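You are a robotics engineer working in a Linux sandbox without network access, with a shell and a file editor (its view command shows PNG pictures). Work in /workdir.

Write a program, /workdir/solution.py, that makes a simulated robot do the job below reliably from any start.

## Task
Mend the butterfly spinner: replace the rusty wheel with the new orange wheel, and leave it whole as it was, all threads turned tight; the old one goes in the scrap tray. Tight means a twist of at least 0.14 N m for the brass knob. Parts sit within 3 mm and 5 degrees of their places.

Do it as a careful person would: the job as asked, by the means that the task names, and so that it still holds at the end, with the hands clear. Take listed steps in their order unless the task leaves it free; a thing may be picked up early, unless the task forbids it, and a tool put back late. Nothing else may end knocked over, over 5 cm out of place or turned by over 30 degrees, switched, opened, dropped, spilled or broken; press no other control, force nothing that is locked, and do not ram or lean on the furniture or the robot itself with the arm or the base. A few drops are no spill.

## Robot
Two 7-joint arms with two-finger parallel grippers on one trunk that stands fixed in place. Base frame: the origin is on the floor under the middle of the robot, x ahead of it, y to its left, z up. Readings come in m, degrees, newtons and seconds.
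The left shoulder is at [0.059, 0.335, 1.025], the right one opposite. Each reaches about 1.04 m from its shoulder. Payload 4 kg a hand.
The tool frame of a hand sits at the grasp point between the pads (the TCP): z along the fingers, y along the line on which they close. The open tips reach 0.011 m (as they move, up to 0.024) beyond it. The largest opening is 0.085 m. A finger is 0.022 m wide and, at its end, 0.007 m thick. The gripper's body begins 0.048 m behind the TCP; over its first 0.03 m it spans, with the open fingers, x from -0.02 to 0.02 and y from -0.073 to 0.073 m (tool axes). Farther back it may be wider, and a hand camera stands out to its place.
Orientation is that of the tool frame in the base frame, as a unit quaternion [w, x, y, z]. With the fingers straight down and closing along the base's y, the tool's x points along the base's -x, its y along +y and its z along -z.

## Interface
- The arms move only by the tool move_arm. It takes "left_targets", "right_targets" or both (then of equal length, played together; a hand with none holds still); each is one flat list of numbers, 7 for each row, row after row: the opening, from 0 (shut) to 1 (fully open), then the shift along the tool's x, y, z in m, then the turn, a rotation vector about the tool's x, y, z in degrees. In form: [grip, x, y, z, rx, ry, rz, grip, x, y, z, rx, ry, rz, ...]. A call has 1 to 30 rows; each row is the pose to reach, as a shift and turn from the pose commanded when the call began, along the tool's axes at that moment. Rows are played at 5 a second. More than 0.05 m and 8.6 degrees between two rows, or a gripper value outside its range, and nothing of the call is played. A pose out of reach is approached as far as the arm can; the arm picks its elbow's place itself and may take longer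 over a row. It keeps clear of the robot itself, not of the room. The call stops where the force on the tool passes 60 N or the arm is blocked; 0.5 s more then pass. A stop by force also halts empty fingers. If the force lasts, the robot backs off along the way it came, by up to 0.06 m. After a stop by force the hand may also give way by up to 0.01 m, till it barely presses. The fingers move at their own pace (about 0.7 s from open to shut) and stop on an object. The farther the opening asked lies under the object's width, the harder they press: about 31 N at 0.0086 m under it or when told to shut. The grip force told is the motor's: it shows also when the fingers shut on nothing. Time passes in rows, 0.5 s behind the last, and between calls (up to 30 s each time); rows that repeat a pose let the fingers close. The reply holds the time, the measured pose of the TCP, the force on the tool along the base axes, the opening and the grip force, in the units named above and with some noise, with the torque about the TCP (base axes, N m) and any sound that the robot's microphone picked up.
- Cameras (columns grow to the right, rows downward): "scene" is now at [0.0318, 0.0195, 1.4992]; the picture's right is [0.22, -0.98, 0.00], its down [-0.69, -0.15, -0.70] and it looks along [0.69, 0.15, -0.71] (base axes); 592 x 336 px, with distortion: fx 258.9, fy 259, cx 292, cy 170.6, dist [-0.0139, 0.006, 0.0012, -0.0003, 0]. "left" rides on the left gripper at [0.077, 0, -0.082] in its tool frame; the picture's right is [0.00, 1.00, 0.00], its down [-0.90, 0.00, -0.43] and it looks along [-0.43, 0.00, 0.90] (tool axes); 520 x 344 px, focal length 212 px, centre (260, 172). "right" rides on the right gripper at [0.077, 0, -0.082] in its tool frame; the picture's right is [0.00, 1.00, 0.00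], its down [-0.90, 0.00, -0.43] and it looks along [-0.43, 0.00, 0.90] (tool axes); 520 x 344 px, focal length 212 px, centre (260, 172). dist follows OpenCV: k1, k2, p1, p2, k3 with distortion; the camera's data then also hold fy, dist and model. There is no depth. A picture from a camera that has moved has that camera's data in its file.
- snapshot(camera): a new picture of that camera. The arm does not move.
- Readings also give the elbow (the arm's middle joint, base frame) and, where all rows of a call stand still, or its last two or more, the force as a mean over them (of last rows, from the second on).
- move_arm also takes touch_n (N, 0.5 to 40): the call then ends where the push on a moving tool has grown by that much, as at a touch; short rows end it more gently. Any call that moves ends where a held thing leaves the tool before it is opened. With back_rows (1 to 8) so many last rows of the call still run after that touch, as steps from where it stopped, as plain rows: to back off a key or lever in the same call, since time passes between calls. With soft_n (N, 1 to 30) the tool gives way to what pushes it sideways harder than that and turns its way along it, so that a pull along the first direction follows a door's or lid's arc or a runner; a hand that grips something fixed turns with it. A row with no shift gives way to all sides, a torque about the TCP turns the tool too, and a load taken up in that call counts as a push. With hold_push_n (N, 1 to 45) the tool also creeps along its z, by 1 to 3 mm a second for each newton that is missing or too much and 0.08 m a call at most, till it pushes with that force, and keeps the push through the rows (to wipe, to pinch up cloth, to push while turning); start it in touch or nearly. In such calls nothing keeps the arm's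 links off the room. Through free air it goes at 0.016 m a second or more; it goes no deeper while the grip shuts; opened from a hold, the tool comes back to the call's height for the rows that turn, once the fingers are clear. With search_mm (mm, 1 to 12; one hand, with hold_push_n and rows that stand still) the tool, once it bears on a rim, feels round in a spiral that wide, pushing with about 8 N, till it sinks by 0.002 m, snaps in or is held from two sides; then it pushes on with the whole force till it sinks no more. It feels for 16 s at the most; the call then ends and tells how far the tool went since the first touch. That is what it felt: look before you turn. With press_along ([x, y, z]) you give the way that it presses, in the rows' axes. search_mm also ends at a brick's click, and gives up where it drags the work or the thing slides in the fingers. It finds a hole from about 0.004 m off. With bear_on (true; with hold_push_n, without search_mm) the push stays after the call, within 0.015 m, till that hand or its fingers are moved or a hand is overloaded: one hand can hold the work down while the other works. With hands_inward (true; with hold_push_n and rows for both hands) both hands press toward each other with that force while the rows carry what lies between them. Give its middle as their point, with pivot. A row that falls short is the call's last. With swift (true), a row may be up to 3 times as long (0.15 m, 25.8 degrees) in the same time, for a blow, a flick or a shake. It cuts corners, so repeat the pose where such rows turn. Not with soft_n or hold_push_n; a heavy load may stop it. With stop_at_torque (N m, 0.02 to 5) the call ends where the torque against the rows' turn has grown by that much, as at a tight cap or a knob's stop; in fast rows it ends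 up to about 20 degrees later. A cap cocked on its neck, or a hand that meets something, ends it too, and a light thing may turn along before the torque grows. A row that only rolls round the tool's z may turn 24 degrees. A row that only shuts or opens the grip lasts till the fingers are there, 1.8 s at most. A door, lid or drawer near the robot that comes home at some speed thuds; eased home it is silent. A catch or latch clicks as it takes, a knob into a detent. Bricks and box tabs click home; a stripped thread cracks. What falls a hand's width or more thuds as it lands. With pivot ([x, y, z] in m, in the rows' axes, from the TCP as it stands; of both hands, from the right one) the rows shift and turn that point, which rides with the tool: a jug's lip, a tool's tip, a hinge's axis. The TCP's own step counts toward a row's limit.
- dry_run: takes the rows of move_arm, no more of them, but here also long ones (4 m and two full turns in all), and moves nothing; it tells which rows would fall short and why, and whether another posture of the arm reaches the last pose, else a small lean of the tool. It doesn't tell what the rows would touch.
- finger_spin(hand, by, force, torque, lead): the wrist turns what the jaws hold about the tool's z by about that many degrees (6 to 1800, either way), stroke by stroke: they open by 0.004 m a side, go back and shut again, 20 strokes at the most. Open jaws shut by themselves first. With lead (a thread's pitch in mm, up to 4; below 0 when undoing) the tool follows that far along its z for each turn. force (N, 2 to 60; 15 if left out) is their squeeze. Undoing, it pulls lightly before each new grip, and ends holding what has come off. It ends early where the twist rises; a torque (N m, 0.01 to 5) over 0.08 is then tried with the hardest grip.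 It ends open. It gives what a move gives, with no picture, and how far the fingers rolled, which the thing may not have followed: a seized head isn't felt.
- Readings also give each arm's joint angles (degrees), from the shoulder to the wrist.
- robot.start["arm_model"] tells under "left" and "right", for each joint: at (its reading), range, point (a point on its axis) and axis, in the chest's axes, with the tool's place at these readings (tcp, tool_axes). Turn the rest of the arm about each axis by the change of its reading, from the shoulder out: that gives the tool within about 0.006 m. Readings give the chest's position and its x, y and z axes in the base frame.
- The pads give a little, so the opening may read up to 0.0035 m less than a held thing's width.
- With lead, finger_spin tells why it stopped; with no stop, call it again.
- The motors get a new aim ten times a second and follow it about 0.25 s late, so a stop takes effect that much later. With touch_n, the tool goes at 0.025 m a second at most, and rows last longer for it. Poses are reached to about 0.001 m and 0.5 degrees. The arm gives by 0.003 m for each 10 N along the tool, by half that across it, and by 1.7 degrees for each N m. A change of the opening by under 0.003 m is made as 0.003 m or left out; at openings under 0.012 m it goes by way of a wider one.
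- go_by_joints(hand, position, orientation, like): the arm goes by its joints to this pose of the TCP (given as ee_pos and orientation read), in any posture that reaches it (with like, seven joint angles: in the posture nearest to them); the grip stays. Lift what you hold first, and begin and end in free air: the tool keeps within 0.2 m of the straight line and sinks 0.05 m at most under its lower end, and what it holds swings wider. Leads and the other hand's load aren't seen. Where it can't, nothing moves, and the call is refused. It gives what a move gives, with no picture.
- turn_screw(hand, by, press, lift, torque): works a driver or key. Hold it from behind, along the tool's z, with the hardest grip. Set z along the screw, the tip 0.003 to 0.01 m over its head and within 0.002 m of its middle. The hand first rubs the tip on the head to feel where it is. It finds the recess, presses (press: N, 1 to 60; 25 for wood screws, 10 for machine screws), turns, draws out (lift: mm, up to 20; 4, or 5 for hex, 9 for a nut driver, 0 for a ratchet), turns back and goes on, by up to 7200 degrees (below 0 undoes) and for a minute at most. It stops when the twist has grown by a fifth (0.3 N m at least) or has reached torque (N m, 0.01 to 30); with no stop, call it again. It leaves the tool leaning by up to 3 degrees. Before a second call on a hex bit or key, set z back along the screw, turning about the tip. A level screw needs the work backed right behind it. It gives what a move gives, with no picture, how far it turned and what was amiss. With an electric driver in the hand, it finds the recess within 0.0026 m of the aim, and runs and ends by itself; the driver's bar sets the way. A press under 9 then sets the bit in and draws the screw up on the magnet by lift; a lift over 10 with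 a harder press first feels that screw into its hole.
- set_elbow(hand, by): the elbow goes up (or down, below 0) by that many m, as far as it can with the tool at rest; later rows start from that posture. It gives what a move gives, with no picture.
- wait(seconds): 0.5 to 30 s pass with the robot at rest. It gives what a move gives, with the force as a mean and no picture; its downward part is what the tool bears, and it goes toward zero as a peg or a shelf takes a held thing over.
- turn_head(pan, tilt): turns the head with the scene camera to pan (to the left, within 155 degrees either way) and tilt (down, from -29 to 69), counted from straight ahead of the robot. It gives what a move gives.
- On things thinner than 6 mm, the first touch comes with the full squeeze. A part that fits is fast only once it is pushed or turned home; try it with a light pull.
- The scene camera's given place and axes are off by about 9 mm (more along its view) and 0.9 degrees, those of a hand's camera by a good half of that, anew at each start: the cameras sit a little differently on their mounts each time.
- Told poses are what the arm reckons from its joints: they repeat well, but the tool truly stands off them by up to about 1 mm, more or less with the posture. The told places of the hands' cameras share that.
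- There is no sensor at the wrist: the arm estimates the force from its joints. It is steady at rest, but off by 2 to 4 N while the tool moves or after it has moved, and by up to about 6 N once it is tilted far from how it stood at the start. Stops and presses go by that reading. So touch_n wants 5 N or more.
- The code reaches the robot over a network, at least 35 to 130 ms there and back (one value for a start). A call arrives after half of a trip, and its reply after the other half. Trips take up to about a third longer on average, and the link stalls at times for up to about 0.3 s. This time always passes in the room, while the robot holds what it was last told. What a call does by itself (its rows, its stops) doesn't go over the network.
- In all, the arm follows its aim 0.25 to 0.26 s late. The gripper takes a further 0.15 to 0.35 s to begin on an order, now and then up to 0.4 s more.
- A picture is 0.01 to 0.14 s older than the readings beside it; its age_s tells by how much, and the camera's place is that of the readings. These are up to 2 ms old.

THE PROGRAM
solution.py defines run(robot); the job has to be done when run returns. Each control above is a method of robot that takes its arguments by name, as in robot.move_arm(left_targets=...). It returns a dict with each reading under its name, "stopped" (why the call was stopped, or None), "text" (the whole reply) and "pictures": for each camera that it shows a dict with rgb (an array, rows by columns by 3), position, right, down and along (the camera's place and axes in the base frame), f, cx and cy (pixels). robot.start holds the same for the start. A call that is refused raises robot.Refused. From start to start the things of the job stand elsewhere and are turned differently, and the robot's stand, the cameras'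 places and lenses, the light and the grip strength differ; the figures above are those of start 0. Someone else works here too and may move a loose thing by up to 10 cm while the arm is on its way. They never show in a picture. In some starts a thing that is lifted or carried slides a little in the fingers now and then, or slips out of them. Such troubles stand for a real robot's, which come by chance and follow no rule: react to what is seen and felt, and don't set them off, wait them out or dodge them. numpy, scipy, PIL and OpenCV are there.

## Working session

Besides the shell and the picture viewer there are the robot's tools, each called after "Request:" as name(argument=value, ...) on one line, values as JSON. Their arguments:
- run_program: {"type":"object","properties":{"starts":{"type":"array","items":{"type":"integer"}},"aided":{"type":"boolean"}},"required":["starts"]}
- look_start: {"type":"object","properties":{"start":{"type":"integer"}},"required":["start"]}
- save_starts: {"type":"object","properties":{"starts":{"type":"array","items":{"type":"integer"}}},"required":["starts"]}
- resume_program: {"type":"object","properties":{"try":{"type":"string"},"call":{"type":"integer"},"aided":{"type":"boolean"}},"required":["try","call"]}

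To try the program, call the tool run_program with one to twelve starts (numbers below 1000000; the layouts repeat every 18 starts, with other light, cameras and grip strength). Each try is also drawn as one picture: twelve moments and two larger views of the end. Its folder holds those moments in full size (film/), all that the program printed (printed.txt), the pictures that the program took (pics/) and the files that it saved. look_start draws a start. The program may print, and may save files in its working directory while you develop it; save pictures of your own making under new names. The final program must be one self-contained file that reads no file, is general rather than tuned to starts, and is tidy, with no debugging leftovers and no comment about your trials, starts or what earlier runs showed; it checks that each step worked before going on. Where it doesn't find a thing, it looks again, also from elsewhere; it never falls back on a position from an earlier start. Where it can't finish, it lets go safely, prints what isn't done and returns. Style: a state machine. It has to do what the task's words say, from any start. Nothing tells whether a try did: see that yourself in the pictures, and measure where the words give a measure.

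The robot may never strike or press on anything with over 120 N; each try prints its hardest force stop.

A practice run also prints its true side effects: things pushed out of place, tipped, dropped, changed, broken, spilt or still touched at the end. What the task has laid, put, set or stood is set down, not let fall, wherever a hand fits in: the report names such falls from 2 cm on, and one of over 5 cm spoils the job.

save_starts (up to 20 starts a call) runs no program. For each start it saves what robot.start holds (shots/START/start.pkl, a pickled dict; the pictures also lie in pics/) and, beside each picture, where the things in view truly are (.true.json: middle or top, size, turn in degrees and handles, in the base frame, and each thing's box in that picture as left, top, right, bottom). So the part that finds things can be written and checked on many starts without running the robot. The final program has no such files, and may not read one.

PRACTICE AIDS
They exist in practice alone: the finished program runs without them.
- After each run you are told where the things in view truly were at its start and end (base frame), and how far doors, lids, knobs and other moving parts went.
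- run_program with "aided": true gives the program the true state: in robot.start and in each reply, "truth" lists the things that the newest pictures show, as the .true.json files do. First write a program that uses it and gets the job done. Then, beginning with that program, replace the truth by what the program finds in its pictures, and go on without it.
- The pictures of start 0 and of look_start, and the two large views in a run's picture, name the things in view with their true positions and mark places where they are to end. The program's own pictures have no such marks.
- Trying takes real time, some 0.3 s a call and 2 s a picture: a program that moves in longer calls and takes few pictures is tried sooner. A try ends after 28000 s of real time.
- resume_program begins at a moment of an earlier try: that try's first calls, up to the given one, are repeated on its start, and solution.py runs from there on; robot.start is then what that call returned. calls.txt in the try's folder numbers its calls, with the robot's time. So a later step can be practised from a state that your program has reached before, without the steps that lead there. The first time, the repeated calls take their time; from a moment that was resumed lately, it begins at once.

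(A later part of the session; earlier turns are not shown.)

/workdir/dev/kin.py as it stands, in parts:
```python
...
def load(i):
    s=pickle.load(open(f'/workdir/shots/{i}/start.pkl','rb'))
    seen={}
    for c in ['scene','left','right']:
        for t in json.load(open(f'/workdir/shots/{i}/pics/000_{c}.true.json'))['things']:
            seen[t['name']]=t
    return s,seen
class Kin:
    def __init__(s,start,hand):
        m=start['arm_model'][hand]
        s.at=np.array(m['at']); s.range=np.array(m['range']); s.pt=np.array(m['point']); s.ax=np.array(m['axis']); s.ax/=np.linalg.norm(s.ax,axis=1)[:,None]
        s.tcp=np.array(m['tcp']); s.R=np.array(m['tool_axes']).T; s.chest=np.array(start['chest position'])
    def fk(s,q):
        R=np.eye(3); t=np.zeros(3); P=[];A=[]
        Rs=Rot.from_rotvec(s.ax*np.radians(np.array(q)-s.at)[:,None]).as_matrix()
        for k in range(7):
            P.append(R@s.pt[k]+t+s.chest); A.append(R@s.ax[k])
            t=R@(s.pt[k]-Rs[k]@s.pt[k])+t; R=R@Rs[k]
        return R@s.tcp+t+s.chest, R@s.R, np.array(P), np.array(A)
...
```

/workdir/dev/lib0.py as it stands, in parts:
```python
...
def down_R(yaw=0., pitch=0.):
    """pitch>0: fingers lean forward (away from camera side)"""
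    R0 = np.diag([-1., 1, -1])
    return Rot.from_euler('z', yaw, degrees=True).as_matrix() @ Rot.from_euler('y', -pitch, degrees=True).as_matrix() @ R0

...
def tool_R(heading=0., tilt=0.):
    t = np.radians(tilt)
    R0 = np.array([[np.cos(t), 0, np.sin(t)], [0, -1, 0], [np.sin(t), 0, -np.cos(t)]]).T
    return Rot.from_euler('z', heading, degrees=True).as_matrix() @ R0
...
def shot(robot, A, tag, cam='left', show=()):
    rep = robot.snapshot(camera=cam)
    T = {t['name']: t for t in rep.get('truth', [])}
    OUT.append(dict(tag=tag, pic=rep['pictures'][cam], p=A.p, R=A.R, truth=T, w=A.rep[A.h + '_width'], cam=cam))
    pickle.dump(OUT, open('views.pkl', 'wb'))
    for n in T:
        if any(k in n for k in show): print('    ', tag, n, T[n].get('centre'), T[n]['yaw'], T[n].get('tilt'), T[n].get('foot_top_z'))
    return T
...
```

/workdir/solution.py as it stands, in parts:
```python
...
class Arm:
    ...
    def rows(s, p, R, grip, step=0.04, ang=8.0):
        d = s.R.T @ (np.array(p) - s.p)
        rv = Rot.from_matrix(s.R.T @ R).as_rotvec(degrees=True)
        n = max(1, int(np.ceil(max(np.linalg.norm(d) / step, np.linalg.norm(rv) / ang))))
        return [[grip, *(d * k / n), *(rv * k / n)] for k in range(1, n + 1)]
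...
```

```bash
cd /workdir; cat > dev/t_ik.py <<'EOF'
import sys; sys.path.insert(0,'/workdir/dev')
from kin import *
from lib0 import down_R, tool_R
s,T=load(0); K=Kin(s,'left'); KR=Kin(s,'right')
def track(K,q,p1,R1,n=40,W=np.ones(7),lam=1e-6):
    q=np.array(q,float); p0,R0,_,_=K.fk(q); rv=Rot.from_matrix(R0.T@R1).as_rotvec() if R1.shape==(3,3) else np.radians(R1)
    for k in range(1,n+1):
        pt=p0+(np.array(p1)-p0)*k/n; Rt=R0@Rot.from_rotvec(rv*k/n).as_matrix()
        for it in range(2):
            p,R,P,A=K.fk(q); J=np.vstack([np.cross(A,p-P).T,A.T])
            e=np.r_[pt-p,Rot.from_matrix(Rt@R.T).as_rotvec()]
            q+=np.degrees(W*(J.T@np.linalg.solve((J*W)@J.T+lam*np.eye(6),e)))
    return q
hd=np.degrees(np.arctan2(0.194-0.335,0.715-0.059))
cases=[(K,[-12.4,9.1,-36.9,75.4,5.5,97.3,156.6],[0.7352,0.1942,1.0496],down_R(0,30),[-0.1,36.2,-28.5,66.7,32.1,55.0,147.5]),
(K,[-0.1,36.2,-28.5,66.7,32.1,55.0,147.5],[0.8652,0.2239,1.0014],down_R(0,40),[-0.3,49.6,-24.8,55.4,38.4,41.7,149.5]),
(K,[-0.3,49.6,-24.8,55.4,38.4,41.7,149.5],[0.715,0.1937,0.9997],down_R(0,0),[7.5,60.1,-29.5,19.2,26.3,102.3,163.2]),
(K,[-26.3,64.8,-44.1,55.4,41.3,72.8,169.3],[0.633,0.4434,0.8105],down_R(0,30),[-41.6,48.2,-40.8,107.8,88.5,19.6,117.1]),
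(K,[0.8,40.0,-24.8,61.4,17.6,71.8,-11.1],[0.7148,0.1944,0.9414],tool_R(hd,40),[-2.9,35.0,-22.0,96.1,49.9,15.3,-43.1]),
(K,[-2.9,35.0,-22.0,96.1,49.9,15.3,-43.1],[0.7149,0.1937,0.9391],tool_R(hd,0),[6.3,58.6,-21.0,32.9,17.6,90.0,-5.3]),
(K,[12.3,58.9,-1.3,36.4,3.2,85.4,-1.3],[0.7153,0.194,0.9047],tool_R(hd-90,0),[6.7,59.2,-17.3,37.6,14.8,84.6,84.8]),
(K,[6.7,59.2,-17.3,37.6,14.8,84.7,84.8],[0.7148,0.1935,0.9051],np.array([0,0,-180.]),[24.8,61.3,47.4,39.9,-40.4,89.2,-74.7]),
(KR,[14.6,19.5,-22.7,68.1,7.4,93.7,144.3],[0.575,0.0544,0.9999],down_R(45,45),[10.2,28.5,-31.8,101.3,33.9,10.7,161.3]),
(KR,[10.2,28.5,-31.8,101.3,33.9,10.7,161.3],[0.6255,0.1036,0.9016],down_R(45,60),[40.4,44.0,11.4,106.5,27.7,-34.2,155.8]),
]
for k,q0,p,R,q1 in cases:
    print(np.round(track(k,q0,p,R),1),q1, np.round(1000*(k.fk(q1)[0]-p),1))
EOF
python3 dev/t_ik.py
```

```text
[-1.000e-01  3.590e+01 -2.820e+01  6.720e+01  3.210e+01  5.430e+01
  1.476e+02] [-0.1, 36.2, -28.5, 66.7, 32.1, 55.0, 147.5] [-0.6 -0.3 -0.6]
[-1.000e-01  4.970e+01 -2.450e+01  5.510e+01  3.820e+01  4.200e+01
  1.496e+02] [-0.3, 49.6, -24.8, 55.4, 38.4, 41.7, 149.5] [-0.2 -0.3  0. ]
[  8.   61.3 -29.7  16.5  26.7 104.2 163.7] [7.5, 60.1, -29.5, 19.2, 26.3, 102.3, 163.2] [-0.1  0.4  0.7]
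[-29.4  42.3 -20.8 108.2  67.3   5.8 131.5] [-41.6, 48.2, -40.8, 107.8, 88.5, 19.6, 117.1] [ 0.  -0.  -0.1]
[  3.6  33.5 -11.7  96.5  29.6  11.8 -25.9] [-2.9, 35.0, -22.0, 96.1, 49.9, 15.3, -43.1] [ 0.6  0.1 -0.1]
[  3.3  60.8 -36.5  32.2  31.3  92.2  -9.7] [6.3, 58.6, -21.0, 32.9, 17.6, 90.0, -5.3] [0.5 0.6 0.7]
[  6.7  59.1 -17.6  37.7  15.1  84.6  84.8] [6.7, 59.2, -17.3, 37.6, 14.8, 84.6, 84.8] [ 0.2  0.5 -0.5]
[ 15.5  58.   13.4  38.3 -11.4  84.6 -85.2] [24.8, 61.3, 47.4, 39.9, -40.4, 89.2, -74.7] [ 0.  -0.   0.1]
[ 12.8  27.7 -28.  101.4  23.8   9.8 170.3] [10.2, 28.5, -31.8, 101.3, 33.9, 10.7, 161.3] [ 0.5 -0.2  0. ]
[ 34.3  43.7   2.3 106.3  22.2 -31.6 165.7] [40.4, 44.0, 11.4, 106.5, 27.7, -34.2, 155.8] [0.4 0.3 0.5]
```

```bash
cd /workdir; cat > dev/t_top.py <<'EOF'
import sys; sys.path.insert(0,'/workdir/dev')
from kin import *
import cv2
def proj(pic,P):
    d=P-pic['position']; z=d@pic['along']; x=d@pic['right']/z; y=d@pic['down']/z
    if 'dist' in pic:
        k1,k2,p1,p2,k3=pic['dist']; r2=x*x+y*y; g=1+k1*r2+k2*r2*r2+k3*r2**3
        x,y=x*g+2*p1*x*y+p2*(r2+2*x*x),y*g+p1*(r2+2*y*y)+2*p2*x*y
    return np.stack([pic['cx']+pic['f']*x,pic['cy']+pic.get('fy',pic['f'])*y],-1)
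xs=np.arange(1.25,0.35,-0.004); ys=np.arange(0.95,-0.65,-0.004)
G=np.stack([*np.meshgrid(xs,ys,indexing='ij'),np.full((len(xs),len(ys)),0.74)],-1)
ims=[]
for i in range(18):
    s,T=load(i); pic=s['pictures']['scene']; uv=proj(pic,G).astype(np.float32)
    im=cv2.remap(pic['rgb'][:,:,::-1].copy(),uv[...,0],uv[...,1],cv2.INTER_LINEAR)
    for x in (0.5,0.6,1.0): cv2.line(im,(0,int((1.25-x)/0.004)),(15,int((1.25-x)/0.004)),(0,0,255))
    for y in (0,0.5): cv2.line(im,(int((0.95-y)/0.004),210),(int((0.95-y)/0.004),225),(0,0,255))
    cv2.putText(im,str(i),(5,20),0,0.6,(0,0,255),2); ims.append(im)
cv2.imwrite('tmp/a.png',np.vstack([np.hstack(ims[k:k+3]) for k in range(0,18,3)]))
EOF
python3 dev/t_top.py
```

```text
(no output)
```

View /workdir/tmp/a.png

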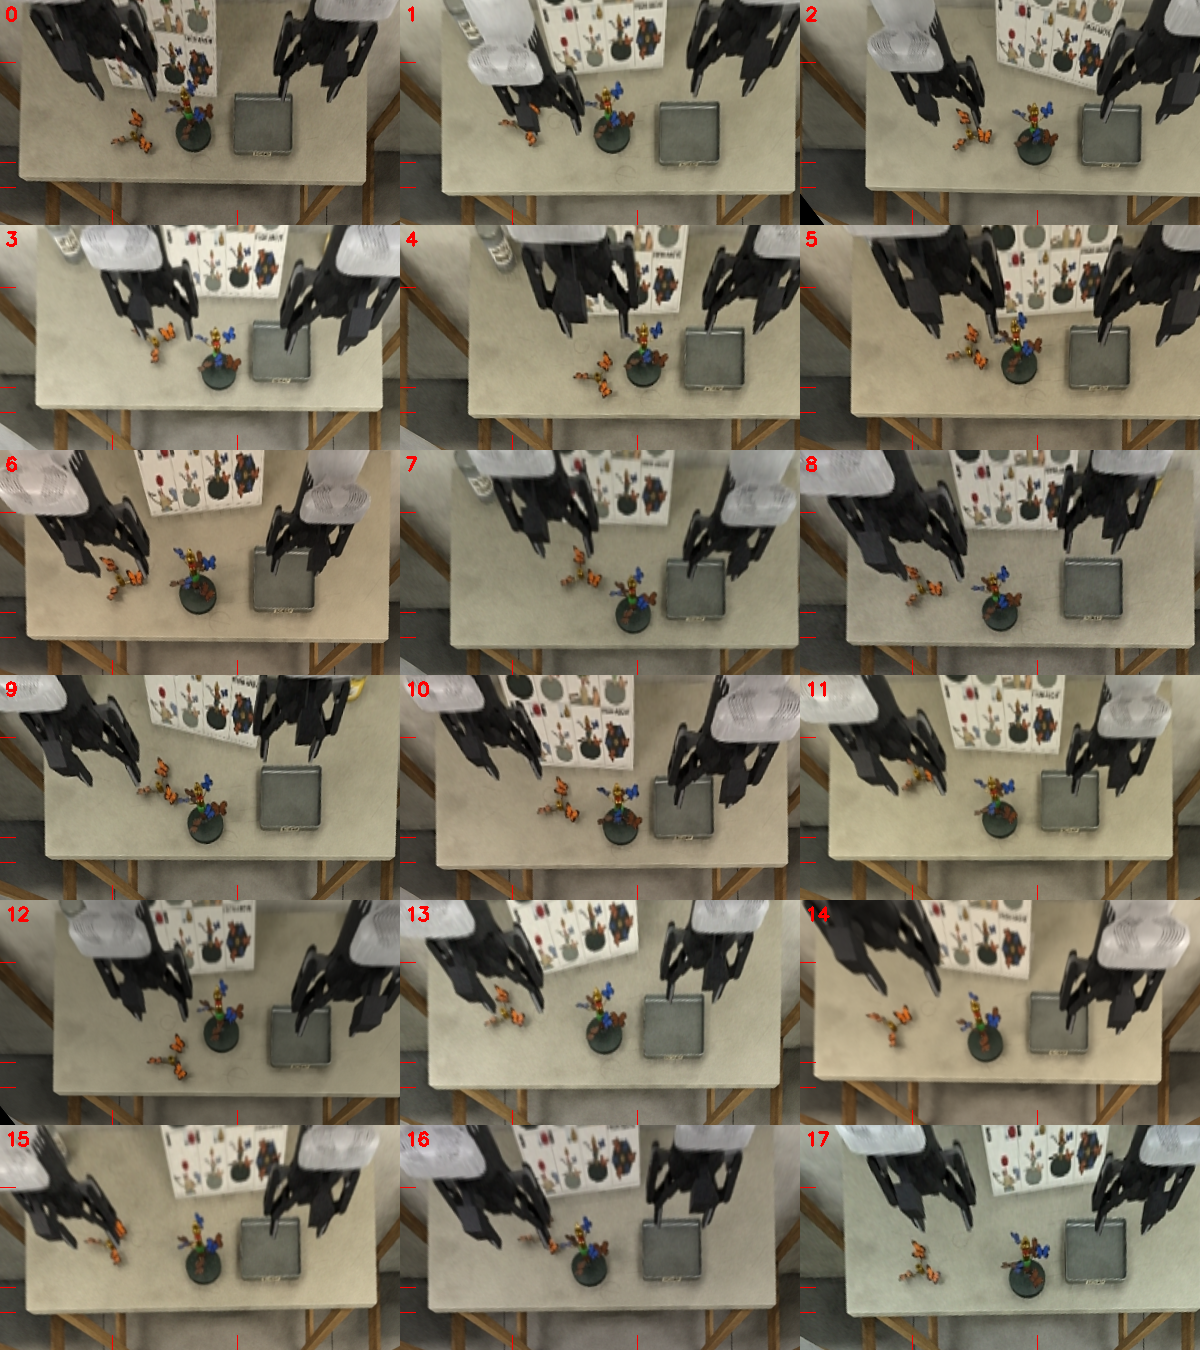

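```bash
cd /workdir; cat > dev/ba.py <<'EOF'
import sys,pickle,cv2,numpy as np,itertools
from scipy.spatial.transform import Rotation as Rot
from scipy.optimize import least_squares
def cam(pic,x):
    """x: 3 shift (m, camera axes) + 3 rotvec (rad, camera axes). returns position, R (columns right,down,along)"""
    M=np.array([pic['right'],pic['down'],pic['along']]).T; U,_,Vt=np.linalg.svd(M); M=U@Vt
    return pic['position']+M@x[:3], M@Rot.from_rotvec(x[3:6]).as_matrix()
def rays(pic,x,uv):
    p,M=cam(pic,x); f=pic['f']*(1+(x[6] if len(x)>6 else 0))
    d=np.c_[(uv[:,0]-pic['cx']+0.5)/f,(uv[:,1]-pic['cy']+0.5)/f,np.ones(len(uv))]@M.T
    return p,d/np.linalg.norm(d,axis=1)[:,None]
def proj(pic,x,P):
    p,M=cam(pic,x); d=(np.asarray(P)-p)@M; f=pic['f']*(1+(x[6] if len(x)>6 else 0))
    return np.stack([pic['cx']-0.5+f*d[...,0]/d[...,2],pic['cy']-0.5+f*d[...,1]/d[...,2]],-1)
def tri(pics,x,uvs):
    A=np.zeros((3,3));b=np.zeros(3)
    for pic,uv in zip(pics,uvs):
        p,d=rays(pic,x,np.array([uv],float)); d=d[0]; M=np.eye(3)-np.outer(d,d); A+=M; b+=M@p
    return np.linalg.solve(A,b)
def calibrate(pics,free_f=False,verbose=True):
    sift=cv2.SIFT_create(contrastThreshold=0.02); F=[]
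    for p in pics:
        g=cv2.resize(cv2.cvtColor(p['rgb'],cv2.COLOR_RGB2GRAY),None,fx=2,fy=2,interpolation=cv2.INTER_CUBIC)
        k,d=sift.detectAndCompute(g,None); F.append(((np.array([a.pt for a in k])-0.25+0.5)/2-0.5,d))
    pairs=[]; x=np.zeros(7 if free_f else 6)
    def res(x,i,j,a,b):
        p,d=rays(pics[i],x,a); q,e=rays(pics[j],x,b); t=q-p
        n=np.cross(d,e); g=np.sqrt(np.sum(np.cross(t,d)**2,1)+np.sum(np.cross(t,e)**2,1))
        return 212*(n@t)/g
    for i,j in itertools.combinations(range(len(pics)),2):
        if np.linalg.norm(pics[i]['position']-pics[j]['position'])<0.02: continue
        m=[u for u,v in cv2.BFMatcher().knnMatch(F[i][1],F[j][1],k=2) if u.distance<0.65*v.distance]
        if len(m)<8: continue
        a=F[i][0][[u.queryIdx for u in m]]; b=F[j][0][[u.trainIdx for u in m]]
        ok=(np.linalg.norm(a-b,axis=1)>2)&(np.abs(res(x,i,j,a,b))<8)
        if ok.sum()>=6: pairs.append((i,j,a[ok],b[ok]))
    f=lambda x:np.concatenate([res(x,*p) for p in pairs])
    for sc in (2,0.5,0.3):
        r=least_squares(f,x,loss='cauchy',f_scale=sc,x_scale=[1e-3]*3+[5e-3]*(len(x)-3)); x=r.x
    if verbose:
        C=np.linalg.inv(r.jac.T@r.jac)*0.3**2
        print(len(pairs),len(r.fun),'med',np.median(np.abs(r.fun)).round(3),'mm',np.round(x[:3]*1e3,2),'deg',np.round(np.degrees(x[3:6]),3),x[6:],'sd',np.round(np.sqrt(np.diag(C))*1e3,2))
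    return x
if __name__=='__main__':
    A=[v[1] for v in pickle.load(open('runs/002_start0/views.pkl','rb'))]
    B=[v['pic'] for v in pickle.load(open('runs/004_start0/views.pkl','rb')) if v['cam']=='left']
    calibrate(A); calibrate(A+B,True); x=calibrate(A+B); np.save('tmp/x0.npy',x)
EOF
python3 dev/ba.py; python3 - <<'EOF'
import sys; sys.path.insert(0,'/workdir/dev')
from kin import *
for n in ['rusty wheel','blue wheel']:
    o=[]
    for i in range(18):
        s,T=load(i); d=np.array(T[n]['centre'])-T['cast iron spinner foot']['centre']; o.append(Rot.from_euler('z',-T[n]['yaw'],degrees=True).apply(d))
    print(n,np.mean(o,0))
EOF
```

```text
29 2037 med 0.221 mm [54.86 -2.11 -3.71] deg [ 0.716 -0.43  -0.62 ] [] sd [7.29 0.29 0.11 0.43 0.41 0.18]
74 4045 med 0.198 mm [-3.71 -2.09 -2.48] deg [ 0.546 -0.49  -0.61 ] [-0.00284665] sd [0.07 0.11 0.23 0.3  0.21 0.14 0.79]
74 4045 med 0.192 mm [-3.73 -2.16 -3.26] deg [ 0.529 -0.484 -0.612] [] sd [0.07 0.12 0.1  0.29 0.2  0.13]
rusty wheel [ 0.01685129 -0.00181519 -0.005     ]
blue wheel [ 0.01491548 -0.00136519  0.038     ]
```

```bash
cd /workdir; cat > dev/t_prof.py <<'EOF'
import sys; sys.path.insert(0,'/workdir/dev')
from ba import *
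x=np.load('tmp/x0.npy')
A={v[0]:v[1] for v in pickle.load(open('runs/002_start0/views.pkl','rb'))}
B={v['tag']:v['pic'] for v in pickle.load(open('runs/004_start0/views.pkl','rb')) if v['cam']=='left'}
def rect(pic,o,u,v,nu,nv,s):
    U,V=np.meshgrid(np.arange(nu)-nu/2,np.arange(nv)-nv/2)
    P=np.array(o)+U[...,None]*s*np.array(u)+V[...,None]*s*np.array(v)
    uv=proj(pic,x,P).astype(np.float32)
    return cv2.remap(pic['rgb'][:,:,::-1].copy(),uv[...,0],uv[...,1],cv2.INTER_CUBIC)
im=rect(A['side'],[0.715,0.194,0.83],[0,-1,0],[0,0,-1],1000,1000,0.0002)
for z in np.arange(0.74,0.92,0.01):
    r=int(500-(z-0.83)/0.0002); cv2.line(im,(380,r),(410,r),(0,0,255)); cv2.putText(im,'%.2f'%z,(330,r+5),0,0.5,(0,0,255))
for y in range(-100,101,10): cv2.line(im,(500+y*5,20),(500+y*5,60),(0,0,255))
cv2.line(im,(500,0),(500,1000),(255,0,0))
ims=[rect(p,[0.693,0.425,0.764],[0,-1,0],[-1,0,0],500,500,0.0001) for p in (A['w2'],B['high'])]
for i in ims: cv2.drawMarker(i,(250,250),(255,0,0),markerSize=500)
cv2.imwrite('tmp/a.png',np.hstack([im,np.vstack(ims)]))
EOF
python3 dev/t_prof.py
```

```text
(no output)
```

View /workdir/tmp/a.png

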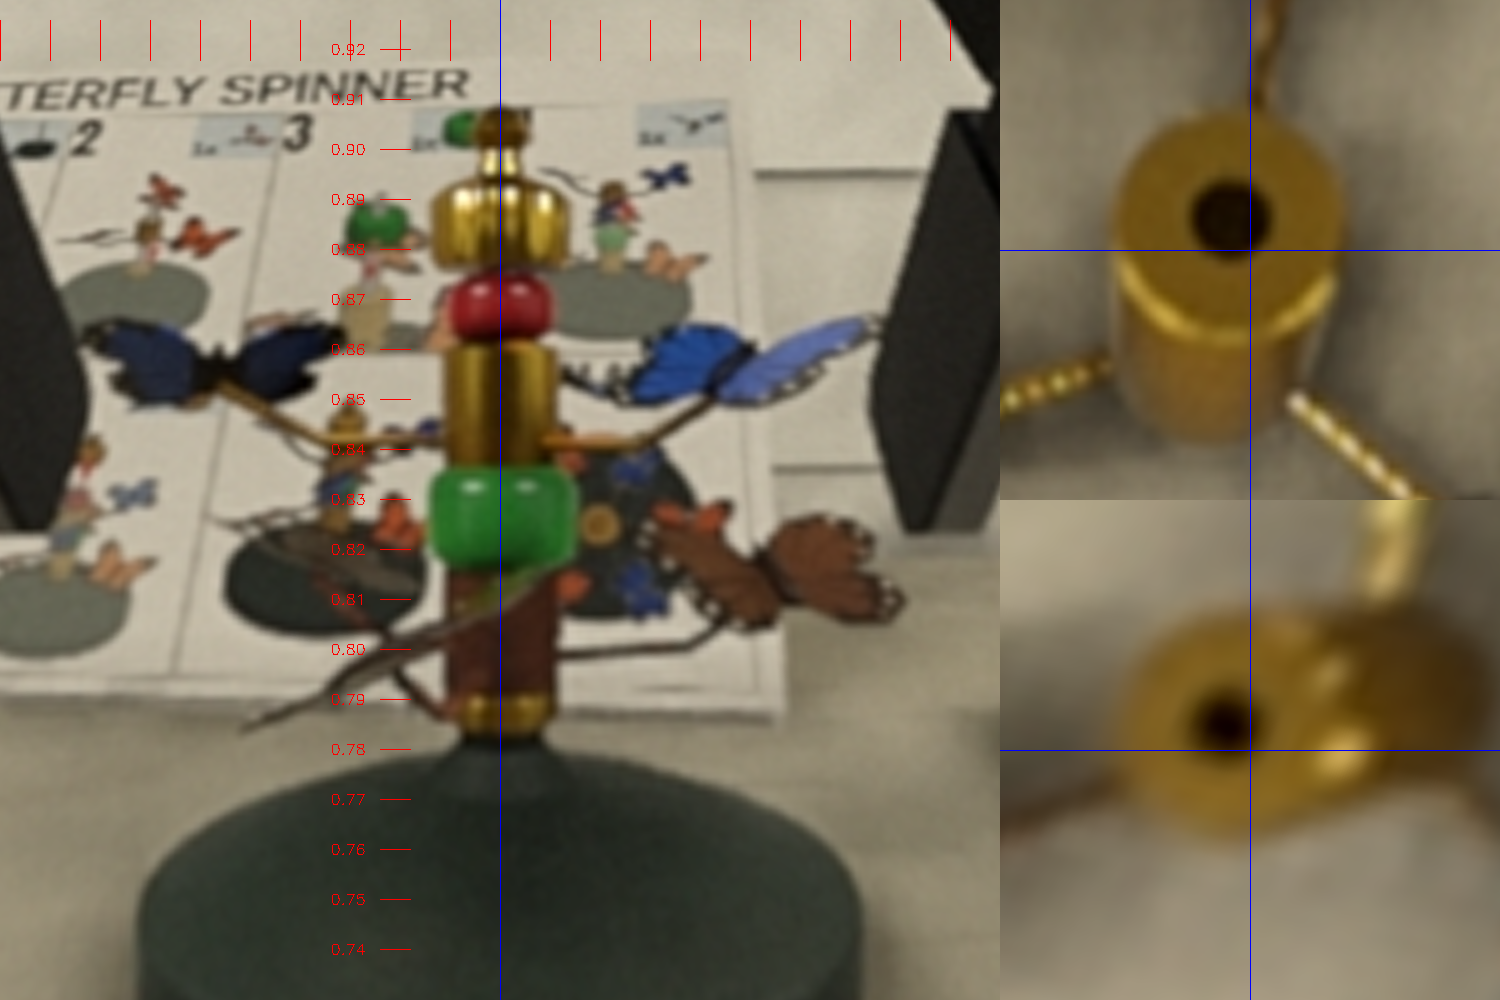

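```bash
cd /workdir; cat > dev/lib1.py <<'EOF'
import numpy as np, pickle
from scipy.spatial.transform import Rotation as Rot
def quat_R(q): return Rot.from_quat([q[1], q[2], q[3], q[0]]).as_matrix()
def R_quat(R):
    q = Rot.from_matrix(R).as_quat(); return [float(q[3]), float(q[0]), float(q[1]), float(q[2])]
def tool_R(heading=0., tilt=0.):
    t = np.radians(tilt)
    R0 = np.array([[np.cos(t), 0, np.sin(t)], [0, -1, 0], [np.sin(t), 0, -np.cos(t)]]).T
    return Rot.from_euler('z', heading, degrees=True).as_matrix() @ R0
def down_R(yaw=0., pitch=0.):
    return Rot.from_euler('z', yaw, degrees=True).as_matrix() @ Rot.from_euler('y', -pitch, degrees=True).as_matrix() @ np.diag([-1., 1, -1])
def tip_len(w): return 0.0105 + np.sqrt(0.05715 ** 2 - (w / 2 - 0.0051) ** 2) - 0.0432
def extra(rep):
    return [l for l in rep['text'].split('\n') if not any(l.startswith(k) for k in ('left_', 'right_', 'chest', 'head pan', 'time:', 'left joints allow', 'right joints allow'))]
OUT = []
class Arm:
    def __init__(s, robot, hand):
        s.r = robot; s.h = hand; s.grip = min(1., robot.start[hand + '_width'] / 0.085)
        s.take(robot.start); s.sync()
    def take(s, rep):
        s.rep = rep; s.p = np.array(rep[s.h + '_ee_pos']); s.R = quat_R(rep[s.h + '_orientation']); s.F = np.array(rep[s.h + '_wrist_force'])
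    def sync(s): s.cp, s.cR = s.p.copy(), s.R.copy()
    def rel(s, rows, tag='', **kw):
        rep = s.r.move_arm(**{s.h + '_targets': [float(x) for r in rows for x in r]}, **kw); s.take(rep); s.grip = rows[-1][0]
        s.cp = s.cp + s.cR @ np.array(rows[-1][1:4]); s.cR = s.cR @ Rot.from_rotvec(rows[-1][4:], degrees=True).as_matrix()
        s.info(tag)
        if rep['stopped'] or 'out of reach' in rep['text']: s.sync()
        return rep
    def path(s, ways, tag='', hold=0, **kw):
        """ways: (p, R, grip, step)"""
        P = []; p0, R0 = s.cp, s.cR; g = s.grip
        for p, R, grip, step in ways:
            R = R0 if R is None else R; p = np.array(p, float); g = g if grip is None else grip
            rv = Rot.from_matrix(R0.T @ R).as_rotvec()
            n = max(1, int(np.ceil(max(np.linalg.norm(p - p0) / step, np.degrees(np.linalg.norm(rv)) / 8.3))))
            P += [(p0 + (p - p0) * k / n, R0 @ Rot.from_rotvec(rv * k / n).as_matrix(), g) for k in range(1, n + 1)]
            p0, R0 = p, R
        P += [P[-1]] * hold
        for k in range(0, len(P), 30):
            rep = s.rel([[g, *(s.cR.T @ (p - s.cp)), *Rot.from_matrix(s.cR.T @ R).as_rotvec(degrees=True)] for p, R, g in P[k:k + 30]], tag, **kw)
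            if rep['stopped']: break
        return rep
    def move(s, p, R=None, grip=None, step=0.048, tag='', hold=0, **kw): return s.path([(p, R, grip, step)], tag, hold, **kw)
    def info(s, tag=''):
        r = s.rep; h = s.h
        print(f"{r['time']:6.1f} {tag:12s}", 'p', r[h + '_ee_pos'], 'e', np.round((s.p - s.cp) * 1e3, 1).tolist(), np.round(Rot.from_matrix(s.R @ s.cR.T).as_rotvec(degrees=True), 1).tolist(), 'F', r[h + '_wrist_force'], 'Tz', r[h + '_wrist_torque'][2], 'w', r[h + '_width'], r[h + '_finger_force'], 'j', np.round(r[h + '_joint angles']).astype(int).tolist(), r['stopped'] or '', extra(r) or '')
    def shot(s, tag, show=(), cam=None):
        cam = cam or s.h
        rep = s.r.snapshot(camera=cam)
        T = {t['name']: t for t in rep.get('truth', [])}
        OUT.append(dict(tag=tag, pic=rep['pictures'][cam], p=s.p, R=s.R, truth=T, w=s.rep[s.h + '_width'], cam=cam))
        pickle.dump(OUT, open('views.pkl', 'wb'))
        for n in T:
            if any(k in n for k in show): print('         >', tag, n, T[n].get('centre'), T[n]['yaw'], T[n].get('tilt'), T[n].get('foot_top_z'))
        return T
EOF
cat dev/lib1.py > solution.py; cat >> solution.py <<'EOF'

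UP = np.array([0, 0, 1.])
PARTS = {'red': (0.022, 0.0015, 0.860), 'blue': (0.022, 0.0095, 0.836), 'green': (0.030, 0.003, 0.816), 'rusty': (0.022, 0.0095, 0.792), 'orange': (0.022, 0.0095, 0.792)}
def tcp(name, xy, z, R):
    w, low, _ = PARTS[name]
    return np.array([xy[0], xy[1], z + low]) - R @ np.array([-0.011 + 0.0015, 0, tip_len(w) - 0.0013])+ UP*0.002

def run(robot):
    c = np.array([0.715, 0.194, 0])
    L = Arm(robot, 'left'); Rr = Arm(robot, 'right'); L.grip = 0.45
    hd = np.degrees(np.arctan2(c[1] - 0.335, c[0] - 0.059))
    Rr.move([c[0] - 0.11, c[1] - 0.11, 0.88], down_R(45, 60), tag='r')
    z = 0.9045
    L.move([c[0], c[1], z], tool_R(hd - 90, 0), grip=0.45, tag='back')
    for k in range(12):
        L.rel([[0, 0, 0, 0, 0, 0, 0]], 'shut')
        free = False
        for j in range(2):
            z += 0.00025
            dz = -(0.00025 + (0.0025 if j == 0 else 0))
            L.rel([[0, 0, 0, dz * i / 4, 0, 0, -90 * i / 4] for i in range(1, 5)], f'turn{k}.{j}')
            if L.p[2] > z + 0.0018: free = True; break
        if free: break
        L.rel([[0.45, 0, 0, 0.0025, 0, 0, 0]] * 2 + [[0.45, 0, 0, 0.0025, 0, 0, 180 * i / 8] for i in range(1, 9)], 'back')
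    Rr.shot('free', ('knob', 'foot'))
    L.path([([c[0], c[1], 0.925], None, None, 0.02), ([c[0], c[1], 0.925], tool_R(hd, 0), None, 0.04)], 'lift'); L.shot('knob_held', ('knob',)); Rr.shot('r_knob_held')
    inhand = L.p[2] - L.shot('knob_held')['brass knob']['foot_top_z'][0]
    ks = np.array([0.59, 0.34]); RK = tool_R(10, 0)
    L.path([([*ks, 0.925], RK, None, 0.048), ([*ks, 0.74 + inhand + 0.006], None, None, 0.04)], 'knob_over')
    L.move(L.cp - UP * 0.012, step=0.004, tag='knob_touch', touch_n=5); kz = L.p[2]
    L.shot('knob_down', ('knob',))
    L.move(L.cp, grip=0.5, tag='open'); L.move(L.cp + UP * 0.04, tag='up'); L.shot('knob_parked', ('knob',))
    RT = tool_R(hd + 10, 38)
    spots = {'red': ([0.58, 0.27], tool_R(5, 38)), 'blue': ([0.66, 0.63], tool_R(25, 38)), 'green': ([0.60, 0.52], tool_R(25, 38)), 'rusty': ([0.748, -0.08], tool_R(-25, 38))}
    spots['green'] = ([0.80, 0.31], tool_R(5, 38))
    def rise(z): return ([L.cp[0], L.cp[1], max(L.cp[2], z)], None, None, 0.048)
    for name in ['red', 'blue', 'green', 'rusty']:
        w, low, zb = PARTS[name]; op = (w + 0.016) / 0.085
        if name == 'rusty': Rr.move([0.45, -0.35, 1.1], down_R(0, 0), tag='r away')
        top = tcp(name, c, 0.897, RT)
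        L.path([rise(0.93), (top, RT, op, 0.048)], name + '_above', hold=1); L.shot(name + '_above', (name, 'foot'))
        L.move(tcp(name, c, zb, RT), step=0.025, tag=name + '_down', hold=1); L.shot(name + '_down', (name,))
        L.move(L.cp, grip=0, tag='shut'); L.shot(name + '_grip', (name, 'foot'))
        if name != 'rusty': Rr.shot('r_' + name + '_grip')
        L.move(top, step=0.02, tag='lift'); L.shot(name + '_lift', (name, 'foot'))
        xy, R = spots[name]; zt = 0.744 if name == 'rusty' else 0.74
        L.path([(tcp(name, xy, 0.897, R), R, None, 0.048), (tcp(name, xy, zt + 0.006, R), R, None, 0.04)], 'over'); L.shot(name + '_over', (name,))
        L.move(L.cp - UP * 0.012, step=0.004, tag='touch', touch_n=5)
        print('     bottom would be', L.p[2] - tcp(name, xy, 0, R)[2])
        L.move(L.cp, grip=op, tag='open'); L.move(L.cp + UP * 0.04, tag='up'); L.shot(name + '_parked', (name,))
    L.path([rise(0.93), (tcp('red', c, 0.897, RT), RT, None, 0.048)], 'bare', hold=1); L.shot('bare', ('foot',))
    Rr.path([([0.5, 0.0, 1.0], down_R(45, 45), None, 0.048), ([c[0] - 0.13, c[1] - 0.13, 0.88], down_R(45, 60), None, 0.048)], 'r'); Rr.shot('r_bare')
    L.move(tcp('red', c + [-0.04, 0.05, 0], 0.897, RT), tag='bare2', hold=1); L.shot('bare2')
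EOF
```

```text
(no output)
```

Request:
resume_program(try="runs/004_start0", call=32, aided=true)

```text
start 0: the program ran to its end; ended at 339 s after 97 calls; force stops 0; side effects: none; picture: runs/006_start0/film.png
truly, at the start (base frame, m): cast iron spinner foot middle [0.715, 0.194, 0.812], turned -73.0 degrees; new orange wheel middle [0.693, 0.443, 0.756], turned 109.0 degrees; green bead middle [0.715, 0.194, 0.826], turned -73.0 degrees; blue wheel middle [0.729, 0.19, 0.85], turned -13.0 degrees; red bead middle [0.715, 0.194, 0.867], turned -73.0 degrees; brass knob middle [0.715, 0.194, 0.892], turned -73.0 degrees; rusty wheel middle [0.718, 0.178, 0.807], turned -73.0 degrees; spinner scrap top [0.748, -0.08, 0.744], turned -90.0 degrees
truly, at the end (base frame, m): cast iron spinner foot middle [0.715, 0.194, 0.812], turned -73.0 degrees; new orange wheel middle [0.693, 0.443, 0.756], turned 109.0 degrees; green bead middle [0.819, 0.311, 0.75], turned -67.0 degrees; blue wheel middle [0.673, 0.632, 0.754], turned 14.0 degrees; red bead middle [0.58, 0.27, 0.747], turned -66.0 degrees; brass knob middle [0.59, 0.34, 0.757], turned 26.0 degrees; rusty wheel middle [0.749, -0.096, 0.759], turned -84.0 degrees; spinner scrap top [0.748, -0.08, 0.744], turned -90.0 degrees; scrap tray middle [0.748, -0.08, 0.752], turned -90.0 degrees; leaflet middle [0.981, 0.303, 0.873], turned -96.0 degrees
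w 0.0376 0.0 j [24, 44, 13, 101, -15, -1, 0]  
         > rusty_down rusty wheel [0.722, 0.179, 0.807] -60.0 0 [0.792, 0.822]
 321.7 shut         p [0.7083, 0.1946, 0.8283] e [-0.1, 0.4, 0.9] [0.1, -0.1, 0.1] F [1.0, -1.1, -3.0] Tz -0.12 w 0.0241 30.8 j [24, 44, 13, 101, -15, -1, 0]  
         > rusty_grip cast iron spinner foot [0.715, 0.194, 0.812] -73.0 0 [0.74, 0.884]
         > rusty_grip rusty wheel [0.722, 0.179, 0.807] -60.0 0 [0.792, 0.822]
 323.5 lift         p [0.7088, 0.1954, 0.9332] e [0.4, 1.2, 0.8] [0.1, -0.1, 0.1] F [0.7, 0.5, -4.9] Tz -0.28 w 0.0241 30.8 j [29, 34, 21, 96, -14, 14, -2]  
         > rusty_lift cast iron spinner foot [0.715, 0.194, 0.812] -73.0 0 [0.74, 0.884]
         > rusty_lift rusty wheel [0.722, 0.18, 0.912] -60.0 0 [0.897, 0.927]
 326.1 over         p [0.7433, -0.0769, 0.7875] e [1.3, 0.3, 2.1] [-0.3, -0.1, -0.0] F [-0.8, 1.8, -3.2] Tz -0.42 w 0.0241 31.3 j [38, 60, 11, 70, -14, 12, 2]  
         > rusty_over rusty wheel [0.75, -0.096, 0.767] -83.0 0 [0.751, 0.782]
 327.8 touch        p [0.7427, -0.0767, 0.7804] e [0.7, 0.5, 7.0] [-0.2, 0.0, 0.0] F [-0.1, 1.7, -2.5] Tz -0.28 w 0.0241 31.1 j [38, 61, 10, 70, -14, 12, 2] stopped in row 4 (left hand): the force on the tool changed by as much as was asked; the commanded pose now lies on the row's line, as far along as the tool got ["stopped in row 4 (left hand): the force on the tool changed by as much as was asked; the commanded pose now lies on the row's line, as far along as the tool got"]
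     bottom would be 0.7450493981382244
 328.9 open         p [0.7427, -0.0767, 0.7803] e [0.0, 0.0, -0.1] [0.0, 0.0, 0.0] F [-0.1, 1.7, -2.8] Tz -0.26 w 0.038 0.2 j [38, 61, 10, 70, -14, 12, 2]  
 329.6 up           p [0.7415, -0.0766, 0.8189] e [-1.2, 0.1, -1.5] [0.2, 0.2, -0.1] F [0.7, 2.5, -4.1] Tz -0.46 w 0.038 0.0 j [38, 57, 12, 70, -14, 16, 2]  
         > rusty_parked rusty wheel [0.749, -0.096, 0.759] -84.0 0 [0.744, 0.774]
 333.0 bare         p [0.7084, 0.193, 0.9251] e [-0.0, -1.2, 0.7] [-0.1, -0.1, 0.2] F [0.4, -0.5, -3.2] Tz -0.24 w 0.038 0.0 j [29, 35, 20, 97, -13, 13, -3]  
         > bare cast iron spinner foot [0.715, 0.194, 0.812] -73.0 0 [0.74, 0.884]
 337.3 r            p [0.5837, 0.0645, 0.8812] e [-1.3, 0.5, 1.2] [0.1, 0.0, -0.1] F [-0.1, -3.0, 0.2] Tz 0.29 w 0.0852 0.0 j [43, 44, 17, 118, 26, -46, 158]  
 339.3 bare2        p [0.6677, 0.2441, 0.9245] e [-0.7, -0.1, 0.1] [-0.1, -0.1, 0.2] F [-0.2, 0.2, -3.0] Tz -0.19 w 0.038 0.1 j [20, 29, 14, 107, -12, 7, 3]
```

```bash
cd /workdir; ls runs; cat runs/$(ls runs | tail -1)/printed.txt | cut -c1-230 | head -70
```

```text
002_start0
004_start0
005_start0
006_start0
 221.3 r            p [0.6054, 0.0841, 0.8807] e [0.4, 0.1, 0.7] [0.1, 0.0, -0.0] F [-1.1, -2.1, -1.9] Tz 0.14 w 0.0852 0.0 j [44, 45, 17, 112, 27, -42, 156]  
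 224.1 back         p [0.7153, 0.1946, 0.9044] e [0.3, 0.6, -0.1] [-0.3, -0.1, 0.0] F [-1.3, 0.1, -1.7] Tz -0.32 w 0.0384 0.0 j [6, 59, -17, 38, 15, 84, 85]  
 225.4 shut         p [0.7151, 0.1943, 0.9041] e [0.1, 0.3, -0.4] [-0.2, 0.0, 0.1] F [-1.6, 0.1, -1.7] Tz -0.38 w 0.0268 30.4 j [7, 59, -17, 38, 15, 84, 85]  
 227.2 turn0.0      p [0.7143, 0.1941, 0.9047] e [-0.7, 0.1, -2.6] [-0.1, 0.0, 0.3] F [-2.7, 1.8, -6.9] Tz -0.11 w 0.0268 30.7 j [24, 61, 47, 40, -40, 89, 15]  
 229.3 turn0.1      p [0.7146, 0.1936, 0.905] e [-0.4, -0.4, -2.5] [-0.2, 0.0, 0.1] F [-1.8, 1.9, -8.5] Tz -0.26 w 0.0268 30.7 j [27, 64, 59, 40, -50, 92, -72]  
 233.0 back         p [0.7153, 0.1945, 0.9049] e [0.3, 0.5, -0.1] [-0.0, -0.2, -0.2] F [-0.6, 2.0, -1.8] Tz -0.36 w 0.0384 0.1 j [0, 64, -47, 38, 41, 89, 76]  
 234.3 shut         p [0.7149, 0.1943, 0.905] e [-0.1, 0.3, 0.0] [-0.1, -0.1, -0.0] F [-1.7, 2.7, -1.5] Tz -0.35 w 0.0268 31.1 j [0, 64, -47, 38, 41, 89, 76]  
 236.1 turn1.0      p [0.7143, 0.1941, 0.9052] e [-0.7, 0.1, -2.6] [-0.1, 0.0, 0.3] F [-5.2, 3.2, -5.6] Tz -0.33 w 0.0268 30.4 j [16, 58, 16, 39, -14, 84, 6]  
 238.2 turn1.1      p [0.7147, 0.1936, 0.9055] e [-0.3, -0.4, -2.5] [-0.2, 0.1, -0.0] F [-0.1, 0.7, -7.3] Tz -0.13 w 0.0268 30.6 j [24, 61, 46, 40, -40, 89, -75]  
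 241.9 back         p [0.7152, 0.194, 0.9059] e [0.2, 0.0, 0.4] [-0.2, 0.0, 0.1] F [-0.9, 2.6, -1.8] Tz -0.34 w 0.0384 0.0 j [0, 63, -46, 37, 40, 89, 76]  
 243.0 shut         p [0.7149, 0.194, 0.9057] e [-0.1, 0.0, 0.2] [-0.2, 0.0, 0.2] F [-1.7, 2.5, -1.9] Tz -0.32 w 0.0268 30.7 j [0, 63, -46, 37, 40, 89, 76]  
 245.0 turn2.0      p [0.7149, 0.1939, 0.906] e [-0.1, -0.1, -2.3] [-0.2, 0.0, 0.4] F [-1.7, 2.4, -5.1] Tz -0.34 w 0.0268 30.7 j [17, 58, 19, 39, -16, 85, 6]  
 247.0 turn2.1      p [0.715, 0.1938, 0.9063] e [0.0, -0.2, -2.2] [-0.1, -0.1, 0.2] F [-2.6, 1.7, -6.0] Tz -0.36 w 0.0268 30.5 j [25, 62, 50, 40, -43, 90, -74]  
 250.7 back         p [0.7147, 0.1941, 0.9064] e [-0.3, 0.1, 0.4] [-0.0, -0.2, -0.0] F [-1.7, 2.7, -0.6] Tz -0.24 w 0.0384 0.0 j [0, 64, -48, 38, 42, 89, 76]  
 251.8 shut         p [0.7147, 0.1934, 0.9063] e [-0.3, -0.6, 0.3] [-0.0, -0.2, 0.0] F [-0.7, 3.0, -0.8] Tz -0.29 w 0.0268 30.7 j [0, 64, -48, 38, 42, 89, 76]  
 253.8 turn3.0      p [0.7152, 0.1936, 0.9066] e [0.2, -0.4, -2.2] [-0.0, -0.1, 0.1] F [-1.4, 2.2, -5.4] Tz -0.48 w 0.0268 31.1 j [16, 58, 16, 39, -14, 84, 6]  
 255.8 turn3.1      p [0.715, 0.1938, 0.9069] e [0.0, -0.2, -2.1] [0.0, 0.2, 0.2] F [-1.9, 2.5, -7.4] Tz -0.33 w 0.0268 30.7 j [24, 61, 46, 39, -39, 90, -75]  
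 259.5 back         p [0.7147, 0.1936, 0.9061] e [-0.3, -0.4, -0.4] [-0.2, 0.0, 0.0] F [-0.3, 1.7, -1.8] Tz -0.2 w 0.0384 0.1 j [0, 63, -45, 37, 40, 89, 76]  
 260.7 shut         p [0.7147, 0.1938, 0.9061] e [-0.3, -0.2, -0.4] [-0.1, 0.1, 0.0] F [-0.8, 1.6, -1.6] Tz -0.23 w 0.0268 30.8 j [0, 63, -45, 37, 39, 89, 76]  
 262.5 turn4.0      p [0.7151, 0.1938, 0.9098] e [0.1, -0.2, 0.5] [0.0, 0.1, 0.3] F [-0.9, 1.3, -2.0] Tz -0.27 w 0.0268 30.2 j [17, 58, 18, 38, -16, 86, 6]  
         > free cast iron spinner foot [0.715, 0.194, 0.812] -73.0 0 [0.74, 0.884]
         > free brass knob [0.715, 0.195, 0.902] 3.0 0 [0.884, 0.919]
 263.5 lift         p [0.7149, 0.1942, 0.9242] e [-0.1, 0.2, -0.8] [0.0, 0.1, 0.2] F [-0.5, 1.7, -2.9] Tz -0.33 w 0.0268 31.3 j [17, 58, 18, 36, -15, 88, 6]  
         > knob_held brass knob [0.715, 0.195, 0.916] 3.0 0 [0.899, 0.933]
 266.1 knob_over    p [0.5896, 0.3399, 0.7718] e [-0.4, -0.1, 0.6] [0.0, -0.2, 0.3] F [-1.7, 2.5, -1.3] Tz -0.39 w 0.0268 30.9 j [10, 49, 20, 89, -21, 46, 7]  
 267.5 knob_touch   p [0.5897, 0.3398, 0.7654] e [-0.3, -0.2, 6.2] [0.0, -0.1, 0.2] F [-2.1, 1.8, -0.8] Tz -0.25 w 0.0268 30.4 j [10, 49, 19, 89, -21, 45, 7] stopped in row 4 (left hand): the force on the tool changed by as much a
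         > knob_down brass knob [0.59, 0.34, 0.757] 26.0 0 [0.74, 0.774]
 268.7 open         p [0.5898, 0.3398, 0.7654] e [0.1, 0.0, 0.0] [0.0, 0.0, 0.0] F [-1.9, 1.6, -0.5] Tz -0.25 w 0.0424 0.1 j [10, 49, 19, 89, -21, 45, 7]  
 269.5 up           p [0.5888, 0.3392, 0.8048] e [-0.9, -0.6, -0.6] [0.0, 0.0, 0.0] F [-1.1, 2.4, -2.3] Tz -0.24 w 0.0424 0.0 j [11, 45, 20, 88, -19, 50, 6]  
         > knob_parked brass knob [0.59, 0.34, 0.757] 26.0 0 [0.74, 0.774]
 272.6 red_above    p [0.709, 0.1947, 0.9232] e [0.6, 0.5, -1.2] [-0.1, 0.2, -0.1] F [0.0, 0.6, -3.1] Tz -0.24 w 0.0384 0.1 j [28, 35, 20, 97, -14, 13, -1]  
         > red_above cast iron spinner foot [0.715, 0.194, 0.812] -73.0 0 [0.74, 0.884]
         > red_above red bead [0.715, 0.194, 0.867] -73.0 0 [0.86, 0.874]
 273.8 red_down     p [0.7086, 0.1946, 0.8863] e [0.2, 0.4, -1.1] [-0.1, 0.2, -0.1] F [0.6, 0.6, -3.4] Tz -0.29 w 0.0384 0.0 j [26, 38, 17, 99, -15, 7, 0]  
         > red_down red bead [0.715, 0.194, 0.867] -73.0 0 [0.86, 0.874]
 276.0 shut         p [0.7086, 0.1939, 0.8868] e [0.2, -0.3, -0.6] [-0.1, 0.3, -0.1] F [0.8, 1.3, -3.6] Tz -0.24 w 0.0208 30.9 j [27, 38, 17, 98, -15, 8, 0]  
         > red_grip cast iron spinner foot [0.715, 0.194, 0.812] -73.0 0 [0.74, 0.884]
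         > red_grip red bead [0.715, 0.194, 0.868] -73.0 0 [0.861, 0.875]
 277.0 lift         p [0.7083, 0.1938, 0.9243] e [-0.1, -0.4, -0.1] [-0.1, 0.3, -0.1] F [-0.4, 0.9, -4.7] Tz -0.32 w 0.0208 30.3 j [28, 35, 20, 97, -14, 13, -1]  
         > red_lift cast iron spinner foot [0.715, 0.194, 0.812] -73.0 0 [0.74, 0.884]
         > red_lift red bead [0.715, 0.194, 0.905] -73.0 0 [0.898, 0.912]
 279.4 over         p [0.5731, 0.2692, 0.7726] e [-0.3, -0.2, -0.8] [0.0, -0.1, -0.1] F [-0.6, 0.2, -2.5] Tz -0.2 w 0.0208 30.3 j [20, 44, 10, 129, -12, -29, -8]  
         > red_over red bead [0.58, 0.27, 0.754] -66.0 0 [0.747, 0.761]
 281.0 touch        p [0.5737, 0.2695, 0.766] e [0.3, 0.1, 4.6] [-0.1, -0.1, -0.2] F [1.0, -0.6, -2.4] Tz -0.03 w 0.0208 30.5 j [20, 45, 9, 129, -12, -30, -8] stopped in row 4 (left hand): the force on the tool changed by as much 
     bottom would be 0.7386493981382244
 282.3 open         p [0.5736, 0.2695, 0.766] e [-0.1, 0.0, 0.0] [0.0, 0.0, 0.0] F [1.1, -0.8, -2.4] Tz -0.04 w 0.038 0.0 j [20, 45, 9, 129, -12, -30, -8]  
 283.1 up           p [0.5727, 0.2692, 0.8065] e [-1.0, -0.3, 0.5] [0.0, 0.0, 0.0] F [-0.8, 0.2, -4.1] Tz -0.31 w 0.038 0.1 j [21, 38, 11, 129, -12, -24, -7]  
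         > red_parked red bead [0.58, 0.27, 0.747] -66.0 0 [0.74, 0.754]
 285.3 blue_above   p [0.7093, 0.1942, 0.9312] e [0.9, -0.0, -1.2] [-0.1, 0.3, 0.4] F [0.0, 0.5, -3.2] Tz -0.27 w 0.038 0.0 j [30, 35, 23, 96, -17, 15, 2]  
         > blue_above cast iron spinner foot [0.715, 0.194, 0.812] -73.0 0 [0.74, 0.884]
         > blue_above blue wheel [0.729, 0.19, 0.85] -13.0 0 [0.836, 0.864]
 286.7 blue_down    p [0.7084, 0.1945, 0.8704] e [-0.0, 0.3, -1.0] [-0.1, 0.2, 0.3] F [-0.4, 0.5, -3.8] Tz -0.21 w 0.038 0.1 j [27, 40, 17, 99, -19, 5, 3]  
         > blue_down blue wheel [0.729, 0.19, 0.85] -13.0 0 [0.836, 0.864]
 287.9 shut         p [0.7083, 0.1945, 0.8706] e [-0.1, 0.3, -0.8] [-0.1, 0.2, 0.3] F [-0.6, 0.3, -3.6] Tz -0.23 w 0.0237 30.6 j [27, 40, 17, 99, -19, 5, 3]  
         > blue_grip cast iron spinner foot [0.715, 0.194, 0.812] -73.0 0 [0.74, 0.884]
         > blue_grip blue wheel [0.729, 0.19, 0.85] -13.0 0 [0.836, 0.864]
 289.4 lift         p [0.7084, 0.1943, 0.9313] e [-0.0, 0.1, -1.1] [-0.1, 0.3, 0.4] F [0.4, 1.2, -4.7] Tz -0.39 w 0.0237 30.6 j [30, 35, 22, 96, -17, 15, 1]  
         > blue_lift cast iron spinner foot [0.715, 0.194, 0.812] -73.0 0 [0.74, 0.884]
         > blue_lift blue wheel [0.73, 0.19, 0.911] -13.0 0 [0.897, 0.925]
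 292.8 over         p [0.6539, 0.6272, 0.7824] e [-0.1, -0.0, 1.0] [0.2, 0.3, -0.1] F [0.6, -0.6, -3.9] Tz -0.08 w 0.0237 30.3 j [-31, 50, -6, 101, -16, -8, 21]  
         > blue_over blue wheel [0.674, 0.632, 0.761] 14.0 0 [0.747, 0.776]
 294.4 touch        p [0.6537, 0.6269, 0.7746] e [-0.3, -0.3, 5.2] [0.1, 0.4, -0.1] F [-1.1, -0.6, -2.4] Tz -0.16 w 0.0237 30.7 j [-32, 50, -6, 101, -16, -9, 21] stopped in row 4 (left hand): the force on the tool changed by as mu
     bottom would be 0.7392493981382243
 295.5 open         p [0.6529, 0.6269, 0.7745] e [-0.8, 0.0, -0.1] [0.0, 0.0, 0.0] F [-0.7, -0.5, -3.2] Tz -0.18 w 0.038 0.0 j [-32, 50, -6, 101, -16, -9, 21]  
 296.4 up           p [0.6531, 0.6271, 0.8147] e [-0.6, 0.2, 0.1] [0.0, 0.0, 0.0] F [-0.1, 0.3, -2.8] Tz -0.18 w 0.038 0.0 j [-30, 46, -4, 101, -17, -4, 21]  
         > blue_parked blue wheel [0.673, 0.632, 0.754] 14.0 0 [0.74, 0.768]
 300.0 green_above  p [0.7093, 0.1946, 0.9255] e [0.5, 0.4, 0.1] [0.0, 0.1, 0.3] F [0.1, -0.2, -3.8] Tz -0.02 w 0.046 0.1 j [29, 35, 21, 96, -14, 13, -2]  
         > green_above cast iron spinner foot [0.715, 0.194, 0.812] -73.0 0 [0.74, 0.884]
         > green_above green bead [0.715, 0.195, 0.826] -73.0 0 [0.816, 0.836]
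 301.8 green_down   p [0.7095, 0.1947, 0.8448] e [0.7, 0.5, 0.4] [-0.0, 0.1, 0.4] F [0.0, 1.0, -3.4] Tz -0.38 w 0.046 0.0 j [25, 43, 15, 100, -15, 1, -1]  
```

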